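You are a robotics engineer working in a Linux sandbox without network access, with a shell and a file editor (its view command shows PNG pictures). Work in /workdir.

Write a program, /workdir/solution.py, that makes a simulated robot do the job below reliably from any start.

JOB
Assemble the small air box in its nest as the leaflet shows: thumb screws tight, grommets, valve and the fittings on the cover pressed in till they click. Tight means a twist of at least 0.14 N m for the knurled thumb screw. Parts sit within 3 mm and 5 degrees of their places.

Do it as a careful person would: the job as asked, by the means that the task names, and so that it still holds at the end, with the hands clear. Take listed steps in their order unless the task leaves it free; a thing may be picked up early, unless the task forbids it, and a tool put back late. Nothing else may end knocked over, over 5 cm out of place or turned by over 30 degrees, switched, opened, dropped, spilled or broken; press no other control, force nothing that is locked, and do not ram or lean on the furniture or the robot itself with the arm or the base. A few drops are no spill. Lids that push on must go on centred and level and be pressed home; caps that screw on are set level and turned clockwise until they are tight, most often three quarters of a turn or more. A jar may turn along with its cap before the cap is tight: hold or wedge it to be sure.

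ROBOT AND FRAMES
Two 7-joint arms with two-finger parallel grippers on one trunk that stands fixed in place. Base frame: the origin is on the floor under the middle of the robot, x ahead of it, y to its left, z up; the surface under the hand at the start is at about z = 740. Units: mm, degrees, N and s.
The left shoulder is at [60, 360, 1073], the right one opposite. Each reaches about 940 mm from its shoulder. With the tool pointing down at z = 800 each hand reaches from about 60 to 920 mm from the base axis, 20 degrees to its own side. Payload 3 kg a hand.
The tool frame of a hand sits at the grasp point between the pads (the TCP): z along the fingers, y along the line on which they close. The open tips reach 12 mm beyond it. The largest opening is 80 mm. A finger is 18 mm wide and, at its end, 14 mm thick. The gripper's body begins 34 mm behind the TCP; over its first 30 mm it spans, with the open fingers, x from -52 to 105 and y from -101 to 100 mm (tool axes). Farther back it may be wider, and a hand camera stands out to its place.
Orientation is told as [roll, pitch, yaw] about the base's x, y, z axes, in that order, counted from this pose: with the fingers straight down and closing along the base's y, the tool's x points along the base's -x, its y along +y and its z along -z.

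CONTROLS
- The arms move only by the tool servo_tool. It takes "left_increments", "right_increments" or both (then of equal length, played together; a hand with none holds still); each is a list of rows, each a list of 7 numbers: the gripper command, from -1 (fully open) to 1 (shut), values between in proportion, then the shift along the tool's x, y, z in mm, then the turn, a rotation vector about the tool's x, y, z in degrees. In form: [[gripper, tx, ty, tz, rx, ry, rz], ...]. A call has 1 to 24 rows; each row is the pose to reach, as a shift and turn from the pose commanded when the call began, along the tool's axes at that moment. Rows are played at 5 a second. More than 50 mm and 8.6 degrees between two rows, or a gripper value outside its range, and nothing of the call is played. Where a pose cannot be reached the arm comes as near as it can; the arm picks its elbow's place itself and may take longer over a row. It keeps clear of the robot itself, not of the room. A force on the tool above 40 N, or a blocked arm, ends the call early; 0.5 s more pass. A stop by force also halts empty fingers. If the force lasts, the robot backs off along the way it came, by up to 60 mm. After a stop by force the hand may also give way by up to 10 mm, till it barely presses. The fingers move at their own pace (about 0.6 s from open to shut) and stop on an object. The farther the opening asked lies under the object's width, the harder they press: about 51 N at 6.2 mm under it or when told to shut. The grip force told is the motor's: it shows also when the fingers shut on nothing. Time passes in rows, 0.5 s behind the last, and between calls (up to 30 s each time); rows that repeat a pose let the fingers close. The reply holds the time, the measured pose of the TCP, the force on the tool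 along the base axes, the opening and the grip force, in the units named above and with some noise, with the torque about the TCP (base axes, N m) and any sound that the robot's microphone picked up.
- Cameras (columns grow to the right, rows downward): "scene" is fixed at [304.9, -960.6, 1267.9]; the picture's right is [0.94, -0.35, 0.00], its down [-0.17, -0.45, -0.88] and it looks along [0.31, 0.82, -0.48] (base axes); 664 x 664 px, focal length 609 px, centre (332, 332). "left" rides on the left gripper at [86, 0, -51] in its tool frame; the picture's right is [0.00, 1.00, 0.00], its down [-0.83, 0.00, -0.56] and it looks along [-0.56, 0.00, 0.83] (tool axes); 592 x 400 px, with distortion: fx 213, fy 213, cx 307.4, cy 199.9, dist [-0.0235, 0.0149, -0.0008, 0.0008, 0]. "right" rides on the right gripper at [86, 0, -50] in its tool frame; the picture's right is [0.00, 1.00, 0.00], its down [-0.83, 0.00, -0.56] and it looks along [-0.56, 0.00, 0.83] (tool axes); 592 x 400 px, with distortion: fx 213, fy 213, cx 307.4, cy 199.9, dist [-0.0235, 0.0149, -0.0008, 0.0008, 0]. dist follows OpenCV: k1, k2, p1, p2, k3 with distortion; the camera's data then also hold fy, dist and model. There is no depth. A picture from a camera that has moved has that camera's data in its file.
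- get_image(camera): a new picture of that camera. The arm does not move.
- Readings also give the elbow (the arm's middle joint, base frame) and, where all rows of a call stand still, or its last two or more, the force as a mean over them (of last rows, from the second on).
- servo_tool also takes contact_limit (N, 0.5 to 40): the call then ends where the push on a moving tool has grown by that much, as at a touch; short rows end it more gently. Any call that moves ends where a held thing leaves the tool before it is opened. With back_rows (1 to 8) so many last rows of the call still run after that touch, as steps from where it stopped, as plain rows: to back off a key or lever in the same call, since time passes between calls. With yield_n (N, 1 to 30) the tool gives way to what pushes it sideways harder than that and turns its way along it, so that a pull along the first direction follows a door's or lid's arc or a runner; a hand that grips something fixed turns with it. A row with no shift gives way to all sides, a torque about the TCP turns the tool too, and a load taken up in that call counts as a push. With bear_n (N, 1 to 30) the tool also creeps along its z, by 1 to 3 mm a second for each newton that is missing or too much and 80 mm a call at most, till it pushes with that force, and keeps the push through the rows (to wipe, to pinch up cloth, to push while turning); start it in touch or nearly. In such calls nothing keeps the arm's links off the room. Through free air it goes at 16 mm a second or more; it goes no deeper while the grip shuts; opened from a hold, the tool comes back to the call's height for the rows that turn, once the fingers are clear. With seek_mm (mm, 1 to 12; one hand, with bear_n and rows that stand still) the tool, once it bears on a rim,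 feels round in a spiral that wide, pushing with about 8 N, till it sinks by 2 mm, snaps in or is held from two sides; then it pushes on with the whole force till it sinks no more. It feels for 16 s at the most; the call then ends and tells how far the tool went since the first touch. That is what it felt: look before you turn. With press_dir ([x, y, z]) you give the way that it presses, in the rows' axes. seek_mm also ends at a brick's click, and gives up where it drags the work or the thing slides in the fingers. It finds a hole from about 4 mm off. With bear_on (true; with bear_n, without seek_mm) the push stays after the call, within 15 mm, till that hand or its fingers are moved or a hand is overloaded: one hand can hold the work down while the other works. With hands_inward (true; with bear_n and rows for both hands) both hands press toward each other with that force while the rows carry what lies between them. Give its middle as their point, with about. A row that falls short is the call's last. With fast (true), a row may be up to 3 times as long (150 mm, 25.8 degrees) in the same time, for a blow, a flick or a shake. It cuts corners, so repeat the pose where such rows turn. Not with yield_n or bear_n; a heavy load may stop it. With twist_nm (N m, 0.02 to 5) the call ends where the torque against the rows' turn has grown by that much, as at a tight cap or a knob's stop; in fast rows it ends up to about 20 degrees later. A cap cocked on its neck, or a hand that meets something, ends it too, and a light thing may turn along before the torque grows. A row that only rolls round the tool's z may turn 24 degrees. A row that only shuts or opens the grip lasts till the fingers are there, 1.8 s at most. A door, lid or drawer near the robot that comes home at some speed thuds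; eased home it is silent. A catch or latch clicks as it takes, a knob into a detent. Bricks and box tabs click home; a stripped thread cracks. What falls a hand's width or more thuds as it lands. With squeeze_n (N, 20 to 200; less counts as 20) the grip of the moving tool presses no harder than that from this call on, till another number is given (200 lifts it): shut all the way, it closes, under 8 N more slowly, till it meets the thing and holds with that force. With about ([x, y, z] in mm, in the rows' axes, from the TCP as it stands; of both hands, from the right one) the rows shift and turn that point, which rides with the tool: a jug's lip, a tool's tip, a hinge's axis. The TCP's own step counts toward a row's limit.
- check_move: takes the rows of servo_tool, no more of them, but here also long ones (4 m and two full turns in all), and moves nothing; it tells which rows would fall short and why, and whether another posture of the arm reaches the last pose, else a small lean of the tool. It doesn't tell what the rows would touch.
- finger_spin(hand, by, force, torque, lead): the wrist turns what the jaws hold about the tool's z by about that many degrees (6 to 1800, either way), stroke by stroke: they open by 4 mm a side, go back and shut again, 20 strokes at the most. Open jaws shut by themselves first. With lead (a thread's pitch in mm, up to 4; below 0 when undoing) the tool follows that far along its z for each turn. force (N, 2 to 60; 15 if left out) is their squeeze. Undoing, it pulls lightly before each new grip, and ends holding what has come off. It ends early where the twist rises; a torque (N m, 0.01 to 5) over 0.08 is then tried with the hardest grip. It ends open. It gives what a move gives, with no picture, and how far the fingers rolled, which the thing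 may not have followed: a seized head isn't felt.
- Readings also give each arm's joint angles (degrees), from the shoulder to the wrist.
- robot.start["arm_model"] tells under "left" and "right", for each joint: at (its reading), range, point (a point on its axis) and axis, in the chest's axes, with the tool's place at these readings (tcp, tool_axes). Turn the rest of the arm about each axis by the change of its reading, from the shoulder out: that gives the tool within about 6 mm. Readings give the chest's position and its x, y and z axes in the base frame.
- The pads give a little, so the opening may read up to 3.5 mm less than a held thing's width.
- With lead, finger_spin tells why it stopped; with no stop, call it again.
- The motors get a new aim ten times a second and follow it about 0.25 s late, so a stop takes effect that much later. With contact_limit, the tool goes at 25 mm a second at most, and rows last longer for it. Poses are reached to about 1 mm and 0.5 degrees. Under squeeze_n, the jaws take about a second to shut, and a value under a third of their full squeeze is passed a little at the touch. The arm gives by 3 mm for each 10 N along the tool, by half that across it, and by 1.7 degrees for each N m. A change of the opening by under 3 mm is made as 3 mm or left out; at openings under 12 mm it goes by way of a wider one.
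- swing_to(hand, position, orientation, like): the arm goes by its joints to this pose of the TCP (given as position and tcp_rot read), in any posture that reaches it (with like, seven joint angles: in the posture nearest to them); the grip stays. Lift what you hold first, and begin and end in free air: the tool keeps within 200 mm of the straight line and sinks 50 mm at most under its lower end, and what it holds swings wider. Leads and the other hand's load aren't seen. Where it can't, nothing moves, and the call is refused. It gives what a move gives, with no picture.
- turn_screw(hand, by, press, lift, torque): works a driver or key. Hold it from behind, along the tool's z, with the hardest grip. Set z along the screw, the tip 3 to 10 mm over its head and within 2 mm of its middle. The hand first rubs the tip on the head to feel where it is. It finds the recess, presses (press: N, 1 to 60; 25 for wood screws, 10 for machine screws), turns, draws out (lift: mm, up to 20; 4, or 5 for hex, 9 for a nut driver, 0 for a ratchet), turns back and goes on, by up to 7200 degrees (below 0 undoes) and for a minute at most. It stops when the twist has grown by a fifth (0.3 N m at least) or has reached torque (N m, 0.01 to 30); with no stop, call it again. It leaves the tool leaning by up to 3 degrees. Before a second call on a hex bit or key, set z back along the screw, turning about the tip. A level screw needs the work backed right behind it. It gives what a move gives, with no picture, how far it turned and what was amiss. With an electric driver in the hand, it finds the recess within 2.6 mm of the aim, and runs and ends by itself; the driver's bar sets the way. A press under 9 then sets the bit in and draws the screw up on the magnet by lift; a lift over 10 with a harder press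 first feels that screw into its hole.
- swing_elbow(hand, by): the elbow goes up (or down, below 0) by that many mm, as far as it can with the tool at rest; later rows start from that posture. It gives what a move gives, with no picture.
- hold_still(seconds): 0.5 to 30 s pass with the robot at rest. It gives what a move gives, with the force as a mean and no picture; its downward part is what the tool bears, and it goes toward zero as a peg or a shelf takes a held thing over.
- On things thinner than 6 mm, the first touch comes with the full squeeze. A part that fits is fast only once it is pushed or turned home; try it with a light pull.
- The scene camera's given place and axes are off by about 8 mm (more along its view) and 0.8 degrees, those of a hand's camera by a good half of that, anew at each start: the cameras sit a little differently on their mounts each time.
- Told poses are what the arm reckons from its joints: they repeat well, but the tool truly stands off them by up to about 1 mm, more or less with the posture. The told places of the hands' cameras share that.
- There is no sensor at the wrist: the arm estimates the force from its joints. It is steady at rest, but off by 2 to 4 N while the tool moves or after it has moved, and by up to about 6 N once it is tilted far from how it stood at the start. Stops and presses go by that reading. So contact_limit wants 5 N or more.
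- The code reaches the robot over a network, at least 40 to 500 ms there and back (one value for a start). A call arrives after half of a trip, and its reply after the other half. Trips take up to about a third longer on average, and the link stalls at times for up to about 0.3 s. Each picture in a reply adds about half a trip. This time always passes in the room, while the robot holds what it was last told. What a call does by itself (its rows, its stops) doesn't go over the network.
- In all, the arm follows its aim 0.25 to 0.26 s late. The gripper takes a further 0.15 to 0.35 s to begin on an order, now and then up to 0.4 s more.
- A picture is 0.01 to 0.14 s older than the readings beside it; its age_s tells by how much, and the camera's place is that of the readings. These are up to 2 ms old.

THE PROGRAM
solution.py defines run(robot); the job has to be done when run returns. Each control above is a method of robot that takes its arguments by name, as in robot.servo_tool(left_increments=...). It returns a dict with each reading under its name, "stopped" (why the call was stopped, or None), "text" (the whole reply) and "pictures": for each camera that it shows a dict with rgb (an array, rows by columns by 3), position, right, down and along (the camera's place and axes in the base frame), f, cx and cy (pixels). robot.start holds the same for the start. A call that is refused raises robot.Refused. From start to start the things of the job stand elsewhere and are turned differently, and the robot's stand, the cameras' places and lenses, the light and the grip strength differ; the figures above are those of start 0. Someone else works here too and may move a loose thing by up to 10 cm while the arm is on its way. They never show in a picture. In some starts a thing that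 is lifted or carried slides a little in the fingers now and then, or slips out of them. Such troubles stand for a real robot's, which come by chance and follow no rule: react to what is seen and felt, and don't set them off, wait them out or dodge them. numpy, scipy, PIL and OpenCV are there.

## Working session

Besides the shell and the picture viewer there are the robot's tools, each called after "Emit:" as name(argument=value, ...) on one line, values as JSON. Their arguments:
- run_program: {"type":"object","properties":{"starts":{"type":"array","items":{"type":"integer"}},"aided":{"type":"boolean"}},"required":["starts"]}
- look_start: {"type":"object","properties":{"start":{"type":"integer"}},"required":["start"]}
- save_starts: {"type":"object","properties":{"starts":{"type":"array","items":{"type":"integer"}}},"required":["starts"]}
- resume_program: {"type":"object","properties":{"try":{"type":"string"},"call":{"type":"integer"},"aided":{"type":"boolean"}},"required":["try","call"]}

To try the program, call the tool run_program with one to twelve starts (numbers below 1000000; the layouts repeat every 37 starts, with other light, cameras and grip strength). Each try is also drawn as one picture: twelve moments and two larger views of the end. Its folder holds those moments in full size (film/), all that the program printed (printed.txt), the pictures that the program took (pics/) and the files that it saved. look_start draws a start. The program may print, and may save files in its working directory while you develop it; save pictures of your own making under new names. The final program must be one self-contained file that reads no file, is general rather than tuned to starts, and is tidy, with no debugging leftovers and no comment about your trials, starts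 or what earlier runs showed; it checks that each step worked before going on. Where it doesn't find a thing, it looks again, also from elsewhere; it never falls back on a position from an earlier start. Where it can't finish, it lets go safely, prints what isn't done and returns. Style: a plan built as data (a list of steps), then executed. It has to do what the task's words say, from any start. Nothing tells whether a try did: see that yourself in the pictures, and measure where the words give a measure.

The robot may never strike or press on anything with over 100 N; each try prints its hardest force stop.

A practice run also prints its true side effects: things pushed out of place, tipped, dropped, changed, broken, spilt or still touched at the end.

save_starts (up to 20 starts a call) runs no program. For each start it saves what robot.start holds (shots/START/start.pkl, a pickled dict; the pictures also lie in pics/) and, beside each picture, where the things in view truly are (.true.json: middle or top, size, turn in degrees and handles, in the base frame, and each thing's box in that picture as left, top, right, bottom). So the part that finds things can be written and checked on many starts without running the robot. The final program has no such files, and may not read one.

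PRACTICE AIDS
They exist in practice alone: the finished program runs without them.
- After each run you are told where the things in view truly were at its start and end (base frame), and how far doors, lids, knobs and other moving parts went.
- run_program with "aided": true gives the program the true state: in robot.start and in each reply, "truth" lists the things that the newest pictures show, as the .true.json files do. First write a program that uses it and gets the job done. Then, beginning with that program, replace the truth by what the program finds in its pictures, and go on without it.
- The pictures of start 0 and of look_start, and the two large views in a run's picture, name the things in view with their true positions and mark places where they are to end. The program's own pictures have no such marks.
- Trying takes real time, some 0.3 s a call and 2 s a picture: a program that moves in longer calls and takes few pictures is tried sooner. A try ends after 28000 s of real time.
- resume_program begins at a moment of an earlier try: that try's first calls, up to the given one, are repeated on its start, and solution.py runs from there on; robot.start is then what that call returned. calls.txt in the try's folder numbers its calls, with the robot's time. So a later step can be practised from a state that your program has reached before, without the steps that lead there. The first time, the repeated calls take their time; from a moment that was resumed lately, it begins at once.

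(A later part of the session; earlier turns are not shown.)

```bash
cd /workdir && cat src/25_parts.py src/30_view.py
```

```text
# --------------------------------------------------------------------- parts
# A part's z points up once it is fitted, and its origin is the middle of its underside.

SIGNS = (1, -1)
LUGS = [(70 * a, 77.1 * b) for a in SIGNS for b in SIGNS]
EARS = [(-118, -34), (118, -34), (118, 34)]
VALVE_BOSS, BUNG_BOSS, ELBOW_BOSS, SENSOR_BOSS, TUBE = (-55.9, -22.1), (-47.3, 27.6), (-57.6, -23.3), (-12.1, -18.1), (46, 0)


def walls(z0, z1, lx, ly, thick):
    """Four unseen walls inside a rectangle."""
    return [slab(z0, z1, lx - 6, thick, at=(0, s * (ly - thick) / 2), drawn=False) for s in SIGNS] \
        + [slab(z0, z1, thick, ly - 6, at=(s * (lx - thick) / 2, 0), drawn=False) for s in SIGNS]


def housing():
    pieces = [slab(7.7, 9.5, 178, 118, drawn=False), slab(59, 62, 195.7, 135.7, 11.8, solid=False), window(62, 174.5, 114.5, 7),
              rod(9.5, 19.3, 19.3, at=VALVE_BOSS), bore(19.3, 10.9, at=VALVE_BOSS),
              rod(-121, -88, 34, T=ALONG_X, at=(-33, 24)),
              *walls(9.5, 59, 180, 120, 3), *walls(59, 62, 195.7, 135.7, 10.6)]
    for at in LUGS:
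        pieces += [rod(45, 62.2, 17.5, at=at, sides=16), bore(62.2, 4.4, at=at, sides=16)]
    for x, y in EARS:
        pieces += [rod(21, 24.8, 29.8, at=(x, y)), bore(24.8, 15.5, at=(x, y)),
                   slab(21, 24.8, 28, 25, at=(np.sign(x) * 104, y), drawn=False),
                   slab(24.8, 36, 13, 25, at=(np.sign(x) * 96.5, y), drawn=False)]
    for x, s in itertools.product((-74, -21.2, -14.8, 30, 74), SIGNS):
        pieces.append(slab(9.5, 33.3, 2.7, 7, at=(x, s * 53.8)))
    return pieces


def cover():
    pieces = [slab(0, 7, 195.6, 135.6, 11.7), slab(7, 22.7, 180, 120, 11, taper=5), rod(22.7, 57.6, 44, at=TUBE),
              bore(57.6, 41.2, at=TUBE), slab(22.7, 31.7, 18.3, 24.1, 2, at=SENSOR_BOSS),
              window(31.7, 9.4, 13.5, deep=14, at=SENSOR_BOSS)]
    for at in LUGS:
        pieces += [rod(0, 10, 17.2, at=at, sides=16), bore(10, 6.1, at=at, sides=16)]
    for at in (BUNG_BOSS, ELBOW_BOSS):
        pieces += [rod(22.7, 31.5, 19, 16, at=at, sides=16), bore(31.5, 11.6, at=at, sides=16)]
    return pieces


def grid():
    pieces = [slab(0, 8.6, 171.1, 111.1, 6.7, solid=False), window(8.6, 164.1, 104.1, 3), slab(0, 9, 164, 10.7),
              *walls(0, 8.6, 171.1, 111.1, 3.5)]
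    for s in SIGNS:
        pieces += [slab(0, 8, 2.5, 104, at=(s * 27.9, 0)), slab(0, 6, 1.8, 104, at=(s * 57.6, 0))]
        pieces += [slab(0, 6, 54, 1.8, at=(s * 55, t * 27.8)) for t in SIGNS]
    return pieces


def nest():
    """The nest and the two trays that are screwed down behind it, in the housing's frame."""
    pieces = [slab(0, 7.7, 282, 150.2, 7, colour="steel"),
              slab(7.7, 22, 10, 20, at=(-96, -5), drawn=False), slab(7.7, 22, 10, 30, at=(96, 0), drawn=False),
              *(piece for at in EARS for piece in (rod(7.7, 21, 27, at=at, drawn=False), bore(21, 15.5, 13, at=at, drawn=False))),
              *(slab(7.7, 24, 30, 10, at=np.sign(at) * (62, 65.5), drawn=False) for at in LUGS),
              slab(0, 19.3, 289.7, 95.9, 6, at=(0, 165.3), colour="blue"), slab(0, 12.3, 249.8, 95.7, 6, at=(290, 165.2), colour="blue"),
              window(12.3, 114.3, 3.6, deep=12, at=(231.8, 137.1)), window(12.3, 9.6, 13.6, deep=12, at=(198.2, 183.1)),
              bore(12.3, 13, at=(254, 185), sides=16)]
    for y, row in ((142.3, (15, 15, 15, 8.7, 8.7, 8.7)), (188.3, (11, 6.1, 6.1, 6.1, 6.1, 12.9))):
        pieces += [bore(19.3, d, at=(48 * k - 120, y), sides=16) for k, d in enumerate(row)]
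    return pieces


def leaflet():
    """The leaflet on its stand, with some of its printed lines."""
    def strip(y0, y1, z):
        return np.array([(210, y1, z), (-210, y1, z), (-210, y0, z), (210, y0, z)])

    sheet = frame((0, 0, 5.3), turn(X, 60))
    return [Piece(strip(-2.5, 200, 0), strip(149, 153, 262.5), drawn=False), window(0, 420, 297, at=(0, 148.5), T=sheet),
            window(0, 402, 87, at=(0, 51.5), T=sheet), window(0, 160.8, 87, at=(-40.2, 51.5), T=sheet)]


def room():
    """The back wall and the two cartons at it, in the housing's frame."""
    return [slab(0, 500, 1500, 20, at=(0, 447)), slab(0, 119, 142, 180, T=flat(610.3, 321.5, 0, 93.7), colour="card"),
            slab(0, 85, 130, 200, T=flat(-601.2, 330.8, 0, 83), colour="card")]


SHAPES = {
    "housing": Shape(housing(), 3),
    "nest": Shape(nest(), 4),
    "leaflet": Shape(leaflet(), 10),
    "room": Shape(room(), 25),
    "cover": Shape(cover(), 3),
    "grid": Shape(grid(), 3),
    "filter": Shape([slab(0, 19.9, 167.2, 106.2, 4, colour="paper"), slab(19.9, 22.7, 185.8, 125.7, 7.8, solid=False),
                     window(22.7, 161.8, 103.8, 3), *walls(19.9, 22.7, 185.8, 125.7, 11.5),
                     slab(19.9, 24.4, 110, 50, drawn=False), slab(22.7, 36, 50.9, 10.5)], 3),
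    "baffle": Shape([slab(0, 21.7, 2.5, 111.6), slab(14, 22, 11.8, 39.4)]
                    + [window(1.25, 7.6, 10.7, at=(-8.2, 15.9 * k - 39.75), T=flat(0, 0, 0, side) @ ALONG_X)
                       for k in range(6) for side in (0, 180)]),
    "grommet": Shape(lathe((10.1, 13), (18, 21.6)) + [bore(18, 9.1)]),
    "bush": Shape(lathe((17.1, 7.2), (25, 13.4)) + [bore(25, 5.4)]),
    "valve": Shape(lathe((8, 9.2), (18, 15.5)) + [bore(18, 8.5)]),
    "screw": Shape(lathe((16.2, 4.9), (32.6, 11), (43, 21.3))),
    "bung": Shape(lathe((8, 10.5), (10, 19), (21, 15.7))),
    "straightener": Shape(lathe((13.5, 39.2), (26, 11.9))),
    "cap": Shape(lathe((1.5, 55.1), (12, 51.1), (26.2, 41.3))),
    "elbow": Shape(lathe((8, 10.8), (10, 18.7), (27.5, 15.7), (30.5, 15.7, 10.7))
                   + [rod(0, 25.8, 10.6, T=ALONG_X, at=(-21.9, 0))]),
    "sensor": Shape([slab(0, 11.1, 12.6, 8.6), slab(11.1, 24.1, 26, 18.1), slab(14.5, 23.1, 14.1, 14.1, at=(20, 0), colour="blue")]),
}

# ------------------------------------------------------------------ pictures

def sample(image, uv, how=cv2.INTER_LINEAR):
    """The image's values at pixel positions (0 outside it)."""
    at = np.asarray(uv, "f4").reshape(-1, 2)
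    padded = np.pad(at, ((0, -len(at) % 256 or 256), (0, 0))).reshape(-1, 256, 2)
    values = cv2.remap(image, padded, None, how).reshape(-1, *image.shape[2:])
    return values[:len(at)].reshape(uv.shape[:-1] + image.shape[2:])


class Rig:
    """The corrections to an arm's told places: of its camera on the tool, and of the tool in the room."""

    def __init__(self):
        self.mount, self.offset = np.eye(4), np.zeros(3)


class View:
    """A picture from a hand's camera, with the told pose of the tool."""

    def __init__(self, picture, rig, tool, opening):
        self.rgb, self.rig, self.tool, self.opening = picture["rgb"], rig, tool, opening
        u, _, vt = np.linalg.svd(np.array([picture[k] for k in ("right", "down", "along")], float).T)
        self.camera = frame(CAMERA, tool[:3, :3].T @ u @ vt)
        self.f = np.array([picture["f"], picture.get("fy", picture["f"])], float)
        self.centre = np.array([picture["cx"], picture["cy"]], float)
        self.dist = np.array(picture.get("dist", [0] * 5), float)
        self._edges = self._free = self._colours = None

    @property
    def pose(self):
        pose = self.tool @ self.camera @ self.rig.mount
        pose[:3, 3] += self.rig.offset
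        return pose

    @property
    def eye(self):
        return self.pose[:3, 3]

    def from_tool(self, squash=1.0):
        """The same view in the frame of the camera's hand, whose jaws may squash things to a share of their width."""
        view = copy.copy(self)
        view.tool = frame(-self.rig.offset, np.diag([1, squash, 1]))
        return view

    def project(self, points):
        pose = self.pose
        q = (points - pose[:3, 3]) @ pose[:3, :3]
        z = np.maximum(q[..., 2], 1e-3)
        x, y = np.clip(q[..., 0] / z, -2.5, 2.5), np.clip(q[..., 1] / z, -2.5, 2.5)
        k1, k2, p1, p2, k3 = self.dist
        r2 = x * x + y * y
        radial = 1 + r2 * (k1 + r2 * (k2 + r2 * k3))
        return np.stack([x * radial + 2 * p1 * x * y + p2 * (r2 + 2 * x * x),
                         y * radial + p1 * (r2 + 2 * y * y) + 2 * p2 * x * y], -1) * self.f + self.centre

    @property
    def free(self):
        """Where the picture is not covered by the camera's own hand."""
        if self._free is None:
            covered = np.ones(self.rgb.shape[:2], "u1")
            covered[1:352, 1:-1] = 0
            for box in finger_boxes(self.opening):
                corners = self.from_tool().project(np.array(list(itertools.product(*box.T))))
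                cv2.fillConvexPoly(covered, cv2.convexHull(np.round(corners).astype("i4")), 1)
            self._free = 1 - cv2.dilate(covered, np.ones((5, 5), "u1"))
        return self._free

    def shows(self, points):
        return sample(self.free, self.project(points), cv2.INTER_NEAREST) > 0

    def edges(self, uv=None):
        """The relative contrast at pixels, as a vector at twice the gradient's angle."""
        if self._edges is None:
            image = cv2.GaussianBlur(self.rgb.astype("f4"), (0, 0), 0.6)
            gx, gy = (cv2.Scharr(image, -1, *d, scale=1 / 32) for d in ((1, 0), (0, 1)))
            doubled = np.dstack([(gx * gx - gy * gy).mean(2), (2 * gx * gy).mean(2)])
            level = cv2.blur(image.mean(2), (5, 5)) + 60
            doubled /= (np.sqrt(np.hypot(doubled[..., 0], doubled[..., 1]) + 1e-6) * level)[..., None]
            self._edges = (doubled * 1e4).astype("i2")
        return (self._edges if uv is None else sample(self._edges, uv)) * np.float32(1e-4)

    def colours(self, uv=None):
        """The colours at pixels, relative to the bare table in the same light."""
        if self._colours is None:
            image = cv2.GaussianBlur(self.rgb.astype("f4"), (0, 0), 0.7)
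            grey = image[:260:4, ::4].reshape(-1, 3)
            grey = grey[grey.min(1) >= min(0.72, np.percentile(grey.min(1) / (grey.max(1) + 1), 90)) * grey.max(1)]
            image /= np.median(grey[grey.sum(1) >= np.percentile(grey.sum(1), 60)], 0) + 1
            light = cv2.morphologyEx(cv2.blur(image.max(2), (5, 5)), cv2.MORPH_CLOSE, np.ones((51, 51), "u1"))
            self._colours = (160 * image / cv2.blur(light, (15, 15)).clip(0.65, 1.2)[..., None]).clip(0, 255).astype("u1")
        return (self._colours if uv is None else sample(self._colours, uv)) / np.float32(160)


FAINT = 0.02        # the relative contrast at which an edge counts half


@dataclass(eq=False)
class Thing:
    kind: str
    shape: Shape
    pose: np.ndarray
    score: float = 0.0

    @property
    def middle(self):
        return place(self.pose, self.shape.middle)

    @property
    def skin(self):
        return place(self.pose, self.shape.skin)

    def at(self, pose):
        return Thing(self.kind, self.shape, pose, self.score)

    def hides(self, points, eye):
        back = inverse(self.pose)
        sight, middle = unit(points - eye), self.middle - eye
        near = np.flatnonzero((np.linalg.norm(np.cross(sight, middle), axis=1) < self.shape.radius)
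                              & (np.linalg.norm(points - eye, axis=1) > np.linalg.norm(middle) - self.shape.radius))
        hidden = np.zeros(len(points), bool)
        hidden[near] = self.shape.hides(place(back, points[near]), place(back, eye))
        return hidden


def seen_edges(thing, view, others=()):
    """The thing's edge samples that a view should show, and the weight of each."""
    i, silhouette = thing.shape.outline(place(inverse(thing.pose), view.eye))
    points = place(thing.pose, thing.shape.points[i])
    keep = view.shows(points)
    for other in others:
        keep[keep] = ~other.hides(points[keep], view.eye)
    return i[keep], (thing.shape.lengths[i] * np.where(silhouette, 1.0, 0.6))[keep]


def edge_pixels(thing, view, i):
    """Edge samples as points, pixels, normals in the picture and pixels per mm along those normals."""
    points = place(thing.pose, thing.shape.points[i])
    uv = view.project(points)
    slopes = np.stack([view.project(points + 0.1 * axis) - uv for axis in (X, Y, Z)], -1) * 10
    along = unit(np.einsum("nij,nj->ni", slopes, thing.shape.tangents[i] @ thing.pose[:3, :3].T))
    normals = np.c_[-along[:, 1], along[:, 0]]
    return points, uv, normals, np.einsum("ni,nij->nj", normals, slopes)


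def doubled(normals):
    return np.stack([normals[..., 0] ** 2 - normals[..., 1] ** 2, 2 * normals[..., 0] * normals[..., 1]], -1)


def match_edges(thing, view, i, reach):
    """Looks for each edge sample across its line: its point, pixels per mm, offset in pixels and strength."""
    points, uv, normals, slopes = edge_pixels(thing, view, i)
    steps = np.arange(-np.ceil(reach) - 1, np.ceil(reach) + 2)
    contrast = np.sum(view.edges(uv[:, None] + normals[:, None] * steps[:, None])
                      * doubled(normals)[:, None], -1).clip(0)
    before, here, after = contrast[:, :-2], contrast[:, 1:-1], contrast[:, 2:]
    strength = np.where((here >= before) & (here > after), here ** 2 / (here ** 2 + FAINT ** 2), 0)
    offsets = steps[1:-1] + 0.5 * (after - before) / np.maximum(2 * here - before - after, 1e-6)
    best = np.argmax(strength * (0.3 + here) / (1 + (offsets / (0.6 * reach)) ** 2), axis=1)
    rows = np.arange(len(i))
    return points, slopes, offsets[rows, best].clip(-reach - 1, reach + 1), strength[rows, best]


def robust_solve(J, offsets, weights, scale, prior, wish=0.0):
    """Least squares with outliers weighed down; prior is each unknown's stiffness toward its wish."""
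    x = np.zeros(J.shape[1])
    for _ in range(3):
        w = weights / (1 + ((offsets - J @ x) / scale) ** 2) ** 2
        x = np.linalg.solve(J.T @ (J * w[:, None]) + np.diag(prior), J.T @ (w * offsets) + prior * wish)
    return x


def motion_rows(points, slopes, about):
    """Pixels per mm of shift and per degree of turn about a point."""
    return np.c_[slopes, np.radians(np.cross(points - about, slopes))]


def nudged(T, x, about):
    return shifted(twisted(T, turn(unit(x[3:]), np.linalg.norm(x[3:])), about), x[:3])


ANY_WAY = np.array([1, 1, 1, 0.1, 0.1, 0.1]) * 0.3      # stiffness against shifts and turns in a fit
LEVEL = np.array([0.3, 0.3, 0.3, 1e9, 1e9, 0.03])
RESTING = np.array([0.3, 0.3, 1e9, 1e9, 1e9, 0.03])
SLIDING = np.array([1, 1, 1e9, 1e9, 1e9, 1])
NEARLY = np.array([3, 3, 10, 1e9, 1e9, 3])
IN_JAWS = np.array([6, 3, 1.5, 1, 0.15, 1])             # in the tool frame


def fit(thing, views, others=(), reaches=(6, 4, 3, 2, 1.5), stiff=ANY_WAY, anchor=None):
    """The thing moved onto the edges in the views, and drawn toward the anchor's pose if there is one.
    Its score is the share of its edges that are there."""
    thing = thing.at(thing.pose)
    others = [o for o in others if o is not thing]
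    seen = looked_from = None
    for reach in reaches:
        if seen is None or gap(looked_from, thing.pose)[0] > 3 or gap(looked_from, thing.pose)[1] > 4:
            seen, looked_from = [(v, *seen_edges(thing, v, others)) for v in views], thing.pose
            seen = [s for s in seen if len(s[1]) > 5]
        if not seen:
            thing.score = 0.0
            return thing
        points, slopes, offsets, strength = map(np.concatenate,
                                                zip(*(match_edges(thing, v, i, reach) for v, i, _ in seen)))
        weights = np.concatenate([w for _, _, w in seen])
        J = motion_rows(points, slopes, thing.middle)
        wish = np.r_[anchor.middle - thing.middle, rotvec(anchor.pose[:3, :3] @ thing.pose[:3, :3].T)] if anchor else 0.0
        x = robust_solve(J, offsets, weights * strength, max(0.7 * reach, 1.0), stiff, wish)
        thing.pose = nudged(thing.pose, x, thing.middle)
    thing.score = np.sum(weights * strength * np.exp(-0.5 * ((offsets - J @ x) / 0.8) ** 2)) / (weights.sum() + 15)
    return thing


def pad_edges():
    """Edges of the dark pads on the open fingers, in the tool frame."""
    lines = np.array([((9, 41.5, 9.4), (9, 47, 9.4)), ((9, 49.1, -4), (9, 49.1, 7)),
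                      ((-9, 41.5, -5.2), (-9, 46.5, -5.2)), ((6, 48.2, -5.6), (-7, 48.2, -5.6))])
    a, b = np.concatenate([lines, lines * (1, -1, 1)]).transpose(1, 0, 2)
    points = a + (b - a) * np.linspace(0, 1, 5)[:, None, None]
    return Thing("pads", SimpleNamespace(points=points.reshape(-1, 3), tangents=np.tile(unit(b - a), (5, 1))), np.eye(4))


def calibrate(things, views, reaches=(18, 15, 12, 10, 8, 6, 5, 5, 4, 3, 2, 2, 1.5)):
    """Fits things that rest on the table as one, together with the rigs of the views, which also show the pads."""
    rigs, about, pads = list(dict.fromkeys(v.rig for v in views)), things[0].middle, pad_edges()
    prior = np.concatenate([RESTING] + [[15.0] * 3 + [300.0] * 3 + [150.0] * 3] * len(rigs))
    seen = [(t, v, *seen_edges(t, v, [o for o in things if o is not t])) for t in things for v in views]
    seen, on_pads = [s for s in seen if len(s[2]) > 20], []
    for rig in rigs:
        view = next(v for v in views if v.rig is rig).from_tool()
        view.rgb, view._edges = sum(v.rgb / np.float32(sum(w.rig is rig for w in views)) for v in views if v.rig is rig), None
        on_pads.append((pads, view, np.arange(len(pads.shape.points)), 100))
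    for reach in reaches:
        rows = []
        for thing, view, i, weights in seen + on_pads * (reach < 6):
            if thing is pads:
                view.tool = frame(-view.rig.offset)
            points, slopes, offsets, strength = match_edges(thing, view, i, reach)
            J, k = np.zeros((len(i), len(prior))), 6 + 9 * rigs.index(view.rig)
            J[:, k:k + 6] = -motion_rows(place(inverse(view.pose), points), slopes @ view.pose[:3, :3], 0)
            if thing is not pads:
                J[:, :6], J[:, k + 6:k + 9] = motion_rows(points, slopes, about), -slopes
            rows.append((J, offsets, weights * strength))
        wish = np.concatenate([np.zeros(6)] + [-np.r_[rig.mount[:3, 3], rotvec(rig.mount[:3, :3]), rig.offset] for rig in rigs])
        x = robust_solve(*map(np.concatenate, zip(*rows)), max(0.7 * reach, 1.0), prior, wish)
        for thing in things:
            thing.pose = nudged(thing.pose, x[:6], about)
        for rig, step in zip(rigs, x[6:].reshape(-1, 9)):
            rig.mount, rig.offset = rig.mount @ nudged(np.eye(4), step[:6], np.zeros(3)), rig.offset + step[6:]
    for view in views:
        view._free = None
```

```bash
cd /workdir && cat src/40_arm.py src/28_hand.py
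```

```text
# ---------------------------------------------------------------------- arms

class Chain:
    """An arm with its elbow up. A posture is the forearm's bearing and dip and the three angles of the wrist."""

    def __init__(self, start, side):
        model = start["arm_model"][side]
        points, axes, tcp = (np.array(model[key]) for key in ("point", "axis", "tcp"))
        self.shoulder = start["chest position"] + points[1] @ start["chest axes"]
        self.upper, self.fore = np.linalg.norm(points[3] - points[[1, 4]], axis=1)
        self.crank = np.degrees(np.arcsin(np.linalg.norm(np.cross(unit(points[4] - points[3]), axes[4]))))
        self.length, self.offset = abs((tcp - points[5]) @ axes[6]), np.linalg.norm(np.cross(tcp - points[5], axes[6]))
        self.side, self.sense = np.sign(self.shoulder[1]), np.sign(axes[6] @ model["tool_axes"][2])
        self.rolls = np.sort(self.sense * np.array(model["range"][6]))

    def solve(self, poses):
        """The postures for tool poses, and about how many degrees each is from a limit (below 0: out of reach)."""
        along = poses[:, :3, 2]
        hub = poses[:, :3, 3] - self.length * along - self.shoulder
        out = unit(hub * (1, 1, 0))
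        for _ in range(10):
            wrist = hub - self.offset * out
            span, bearing = np.linalg.norm(wrist, axis=1), np.arctan2(wrist[:, 1], wrist[:, 0])
            corner = np.arccos(np.clip((span ** 2 + self.fore ** 2 - self.upper ** 2) / (2 * span * self.fore), -1, 1))
            dip = corner - np.arcsin(wrist[:, 2] / span) + np.radians(self.crank)
            forearm = np.c_[np.cos(dip) * np.cos(bearing), np.cos(dip) * np.sin(bearing), -np.sin(dip)]
            out = forearm + out * (self.offset * np.cos(dip) / np.hypot(wrist[:, 0], wrist[:, 1]))[:, None]
            out = unit(out - along * np.sum(out * along, 1, keepdims=True))
        bearing, dip, hinge = np.degrees(bearing), np.degrees(dip), np.cross(out, along)[:, None]
        before, after = (hinge @ turn(Z, bearing) @ turn(Y, 90 + dip))[:, 0], (hinge @ poses[:, :3, :3])[:, 0]
        twist, bend, roll = np.degrees([np.arctan2(-before[:, 0], before[:, 1]),
                                        np.arctan2(np.sum(forearm * out, 1), np.sum(forearm * along, 1)),
                                        np.arctan2(after[:, 0], after[:, 1])])
        roll = (roll - self.rolls.mean() + 180) % 360 + self.rolls.mean() - 180
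        room = np.min([roll - self.rolls[0] - 3, self.rolls[1] - 3 - roll, 130 - abs(twist), bend - abs(twist) / 9, 160 - bend,
                       (self.upper + self.fore - 2 - span) / 2, (span - 220) / 2,
                       (self.side * poses[:, 1, 3] + 300) / 4, (self.side * (hub + self.shoulder)[:, 1] + 190) / 4,
                       90 - 30 * np.linalg.norm(hub - self.offset * out - wrist, axis=1)], axis=0)
        return np.c_[bearing, dip, twist, bend, roll], room

    def leeway(self, poses):
        """The same measure for tool poses together with the way down to them."""
        (low, room), (high, above) = self.solve(poses), self.solve(raised(poses, 60))
        return np.minimum(np.minimum(room, above), 45 - abs(low - high).max(1) / 2)

    def can_follow(self, poses):
        """Whether the arm gets from the first pose through the others, without flipping its wrist."""
        postures, room = self.solve(np.array(poses))
        return room[1:].min() > min(room[0], 0) - 2 and abs(np.diff(postures, axis=0)).max() < 60

    def sweep(self, A, B, via=(), step=45):
        """Poses from A (left out) to B by way of some points, with the wrist's joints turning evenly."""
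        (a, b), corners = self.solve(np.array([A, B]))[0], np.array([A[:3, 3], *via, B[:3, 3]])
        marks = np.cumsum([0, *np.linalg.norm(np.diff(corners, axis=0), axis=1)])
        for count in itertools.count(int(marks[-1] / step) + 1):
            t = np.linspace(0, 1, count + 1)
            bearing, dip, twist, bend, roll = (a + (b - a) * t[:, None]).T
            R = turn(Z, bearing) @ turn(Y, 90 + dip) @ turn(Z, twist) @ turn(Y, bend) @ turn(Z, roll)
            if np.linalg.norm(rotvec(R[1:] @ np.swapaxes(R[:-1], 1, 2)), axis=1).max() < 8 and abs(b - a).max() < 10 * count:
                return list(frame(np.column_stack([np.interp(t * marks[-1], marks, c) for c in corners.T]), R)[1:])


def between(A, B, mm=45.0, degrees=8.0):
    """Poses from A (left out) to B along the straight way."""
    distance, turned = gap(A, B)
    t = np.linspace(0, 1, int(np.ceil(max(distance / mm, turned / degrees, 1))) + 1)[1:, None]
    way = Rotation.from_rotvec(rotvec(A[:3, :3].T @ B[:3, :3]) * t, degrees=True).as_matrix()
    return list(frame(A[:3, 3] + (B[:3, 3] - A[:3, 3]) * t, A[:3, :3] @ way))


class Setback(Exception):
    """Something did not go as planned."""


class Lost(Setback):
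    """A part is no longer in the hand."""


class DeadEnd(Setback):
    """Trying again would not help."""


@dataclass
class Hearing:
    """What the microphone has picked up: a part clicks as it goes home, and pops as it comes out again."""
    clicked: bool = False
    popped: bool = False
    loose: int = 0          # the pops that no click has made up for

    def note(self, reply):
        for sound in re.findall("snap|click|pop", str(reply.get("heard"))):
            if sound == "pop":
                self.popped, self.loose = True, self.loose + 1
            else:
                self.clicked, self.loose = True, max(self.loose - 1, 0)


class Arm:
    """An arm and its hand. What the hand holds is a thing whose pose is in the tool frame."""

    def __init__(self, robot, side, heard):
        self.robot, self.side, self.heard = robot, side, heard
        self.chain, self.rig = Chain(robot.start, side), Rig()
        self.held, self.width, self.gripped = None, 0.0, 0.0     # also how wide it is there, and the opening that held it
        self.home = frame((360, self.chain.side * 470, 1010), DOWN)
        self.read(robot.start)
        self.asked, self.first_joints = self.opening, self.joints

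    @property
    def pose(self):
        return shifted(self.told, self.rig.offset)

    @property
    def parked(self):
        return gap(self.pose, self.home)[0] < 20

    @property
    def holding(self):
        return self.grip_force > 2 and self.opening > self.gripped - 3

    def read(self, reply):
        rpy = Rotation.from_euler("xyz", reply[self.side + "_tcp_rot"], degrees=True)
        self.told = frame(reply[self.side + "_position"], rpy.as_matrix() @ DOWN)
        self.opening, self.grip_force, self.torque, self.elbow, self.joints = (
            reply[self.side + key] for key in ("_gripper_width", "_finger_force", "_ft_torque", "_elbow", "_joint angles"))
        self.trouble = reply.get("stopped") or next((key for key in reply if "out of reach" in key), "")
        self.heard.note(reply)
        self.reply = reply

    def rows(self, poses):
        steps = inverse(self.pose) @ np.array(poses)
        rows = np.c_[np.full(len(steps), 1 - self.asked / 40), steps[:, :3, 3], rotvec(steps[:, :3, :3])]
        return {self.side + "_increments": rows.tolist()}

    def play(self, poses, opening=None, **options):
        """Runs through the poses. False if the arm was stopped or fell short."""
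        self.asked = self.asked if opening is None else float(np.clip(opening, 0, 80))
        poses = between(self.pose, poses[0], 48, 8.3) + poses[1:]
        for first in range(0, len(poses), 24):
            self.read(self.robot.servo_tool(**self.rows(poses[first:first + 24]), **options))
            if self.trouble:
                return False
        return True

    def follow(self, poses, opening=None):
        """Runs through poses in free air and comes to rest at the last. It goes on if the load has only slid."""
        for _ in range(3):
            arrived = self.play(poses + poses[-1:], opening)
            if self.held and not self.holding:
                raise Lost(f"the {self.held.kind} has slipped from the hand")
            if arrived:
                return
            if "left the tool" not in self.trouble:
                break
            here = np.argmin([sum(gap(self.pose, pose)) for pose in poses])
            poses = between(self.pose, poses[here], 30) + poses[here + 1:]
        raise Setback(f"the {self.side} arm stopped: {self.trouble}")

    def move(self, pose, opening=None, speed=150.0):
        self.follow(between(self.pose, pose, speed / 5), opening)

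    def settle(self, pose):
        """Goes to a pose close by and takes out what the move leaves over."""
        for _ in range(3):
            if gap(self.pose, pose)[0] > 0.3:
                self.move(pose)

    def feel(self, pose, speed=11.0):
        """Goes slowly to a pose below, or till the hand touches something. Tells by how much it stays too high."""
        self.play(between(self.pose, pose, speed / 5) + [pose], contact_limit=6)
        return self.pose[2, 3] - pose[2, 3]

    def bear(self, force, rows=6, **options):
        """Pushes straight down with a force. The arm gives twice as much along the tool as across."""
        self.play([self.pose] * rows, bear_n=force, press_dir=unit(-self.pose[2, :3] * (1, 1, 2)).tolist(), **options)

    def spin(self, degrees):
        """Runs a screw in with the fingers. True if it has come to a stop."""
        self.read(self.robot.finger_spin(hand=self.side, by=degrees, force=15, torque=0.18, lead=0.8))
        self.asked = self.opening
        return "twist" in self.trouble

    def twirl(self, top):
        """Turns a screw by most of a turn, with the shut fingertips bearing on it. Tells how high over the top they met it."""
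        def over(height):
            return frame(top[:3, 3] + height * Z, turn(Z, heading(self.pose) - heading(top)) @ top[:3, :3])

        self.roll_to(self.chain.sense * (self.chain.rolls[0] + 12))
        high = self.feel(over(-9)) - 9
        if -7.5 < high < 4:
            self.play([self.pose @ flat(0, 0, 0, roll) for roll in (8, *range(31, 300, 22))], bear_n=6)
        self.move(over(high + 3))
        return high

    def roll_to(self, reading):
        """Rolls the hand till its last joint is back at a reading."""
        rolls = np.linspace(0, self.chain.sense * (reading - self.joints[6]), int(abs(reading - self.joints[6]) / 22) + 2)
        self.follow([self.pose @ flat(0, 0, 0, roll) for roll in rolls[1:]])

    def raise_elbow(self):
        """The elbow strays sideways over many moves. This brings it back up, with the tool at rest."""
        aside = turn(Z, self.chain.solve(self.pose[None])[0][0, 0]) @ Y
        for _ in range(2):
            if abs((self.elbow - self.chain.shoulder) @ aside) > 45:
                self.read(self.robot.swing_elbow(hand=self.side, by=300))

    def unwind(self):
        """Rises as far as it can, and swings home into the kind of posture that it began with."""
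        for _ in range(int((self.home[2, 3] - self.pose[2, 3]) / 45)):
            self.play([raised(self.pose, 45)])
        self.read(self.robot.swing_to(hand=self.side, position=self.home[:3, 3].tolist(), orientation=[0, 0, 0],
                                      like=self.first_joints))

    def jaws(self, opening, **options):
        self.play([self.pose], opening, **options)

    def squash(self, width):
        """Closes the jaws on a soft part: enough to hold it, but not so far that it is squeezed out. True if that worked."""
        opening = 0.6 * width + 2.5
        for _ in range(3):
            calm = all([self.play([self.pose], opening, squeeze_n=30) for _ in range(2)]) and self.opening > 0.68 * width
            if calm and self.grip_force > 3.8:
                return self.opening < width + 2.5
            opening += -1.2 if calm else 1.2
            self.jaws(width + 5)
        return False

    def look(self):
        reply = self.robot.get_image(camera=self.side)
        self.heard.note(reply)
        return View(reply["pictures"][self.side], self.rig, self.told, self.opening)

# ------------------------------------------------------- the hand and its room

CAMERA = np.array([86.2, 0, -50.4])     # in the tool frame
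TIP = 12.0                              # how far the fingers reach beyond the TCP


def finger_boxes(opening):
    """The fingers as boxes (low corner, high corner) in the tool frame."""
    return np.array([((-x, y0, z0), (x, y1, z1))
                     for x, inner, outer, z0, z1 in ((9, 0, 14, -6, TIP), (10, 4, 20, -16, -6), (10.5, 8, 27, -34, -16))
                     for y0, y1 in ((opening / 2 + inner, opening / 2 + outer), (-opening / 2 - outer, -opening / 2 - inner))])


def box_points(box, step):
    points = np.stack(np.meshgrid(*(np.linspace(a, b, int(np.ceil((b - a) / step)) + 1) for a, b in zip(*box))), -1)
    return points[np.any((points == box[0]) | (points == box[1]), -1)]


@functools.cache
def finger_points(opening):
    return np.vstack([box_points(box, 3.0 if box[1, 2] == TIP else 5.0) for box in finger_boxes(opening)])


BODY_BOXES = (      # the gripper's body, the camera and the wrist, each with a spacing for its points
    (((-16, -92, -41), (16, 92, -34)), 11), (((-21, -101, -100), (21, 101, -49)), 14),
    (((-52, -15, -68), (-30, 15, -44)), 12), (((70, -15, -58), (86, 15, -44)), 12), (((86, -15, -78), (99, 15, -53)), 12),
    (((32, -8, -100), (74, 8, -72)), 14), (((-44, -88, -165), (44, 88, -118)), 32), (((-52, -52, -270), (52, 52, -185)), 35))
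BODY = np.vstack([box_points(box, step) for box, step in BODY_BOXES])


def fingertips(point, leans):
    """Tool poses, turned every way, that put the shut fingertips on a point: flat, or with an edge where the hand leans."""
    R = (turn(Z, np.arange(0, 360, 15))[:, None] @ turn(Y, np.array(leans)) @ DOWN).reshape(-1, 3, 3)
    return frame(point - TIP * R[:, :, 2] + 9 * np.sign(R[:, 2:, 0].round(2)) * R[:, :, 0], R)


class Relief:
    """The height of the highest thing over each square millimetre of the bench."""

    def __init__(self, things=(), corner=(100, -900), heights=None):
        self.corner = np.array(corner)
        self.heights = np.full((1100, 1900), TABLE, "f4") if heights is None else heights
        self._grown = {0: self.heights}
        for thing in things:
            for piece in thing.shape.solids:
                self.add(piece, thing.pose)

    def near(self, point, things=(), reach=330):
        """The part of the relief around a point, with more things in it."""
        low = np.maximum(np.round(point[:2] - self.corner).astype(int) - reach, 0)
        return Relief(things, self.corner + low, self.heights[low[0]:, low[1]:][:2 * reach, :2 * reach].copy())

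    def add(self, piece, pose):
        corners = place(pose, np.vstack([piece.low, piece.high]))[:, :2] - self.corner
        (i0, j0), (i1, j1) = np.clip([corners.min(0), corners.max(0) + 2], 0, self.heights.shape).astype(int)
        normals = piece.normals @ pose[:3, :3].T
        x, y = np.ogrid[i0:i1, j0:j1]
        top, bottom = np.full((i1 - i0, j1 - j0), np.inf), -np.inf
        for (a, b, c), offset in zip(normals, piece.offsets + normals @ pose[:3, 3]):
            z = (offset - a * (x + self.corner[0]) - b * (y + self.corner[1])) / (c if abs(c) > 1e-6 else 1e-6)
            top, bottom = (np.minimum(top, z), bottom) if c >= -1e-6 else (top, np.maximum(bottom, z))
        self.heights[i0:i1, j0:j1] = np.maximum(self.heights[i0:i1, j0:j1], np.where(top >= bottom, top, TABLE))

    def grown(self, within):
        """The greatest heights within so many mm."""
        if within not in self._grown:
            self._grown[within] = cv2.dilate(self.heights, np.ones((2 * within + 1,) * 2, "u1"))
        return self._grown[within]

    def at(self, points, within=0):
        i, j = ((points[..., k] - self.corner[k] + 0.5).astype("i4").clip(0, self.heights.shape[k] - 1) for k in (0, 1))
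        return self.grown(within)[i, j]

    def spare(self, poses, points, within):
        """For each pose, how far the points that ride on it stay above the relief."""
        spare, points = np.zeros(len(poses)), np.c_[points, np.ones(len(points))].T.astype("f4")
        poses = shifted(poses, -np.r_[self.corner, 0]).astype("f4")
        for first in range(0, len(poses), 100):
            x, y, z = (poses[first:first + 100, k] @ points for k in range(3))
            below = cv2.remap(self.grown(within), y, x, cv2.INTER_NEAREST, borderMode=cv2.BORDER_REPLICATE)
            spare[first:first + 100] = np.min(z - below, 1)
        return spare

    def crowding(self, poses, points, grades):
        """For each pose, the price of the first grade (mm beside, mm below, price) that the points keep."""
        prices, i = np.full(len(poses), np.inf), np.arange(len(poses))
        i = i[self.spare(poses, points[::11], grades[-1][0]) > grades[-1][1]]
        for beside, below, price in reversed(grades):
            i = i[self.spare(poses[i], points, beside) > below]
            prices[i] = price
        return prices


BODY_GRADES = ((12, 6, 0), (8, 3.5, 0.4), (4, 1.5, 1.5))
FINGER_GRADES = ((4, 1.4, 0), (2, 0.9, 0.5), (1, 0.7, 1.5), (0, 0.3, 4))
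```

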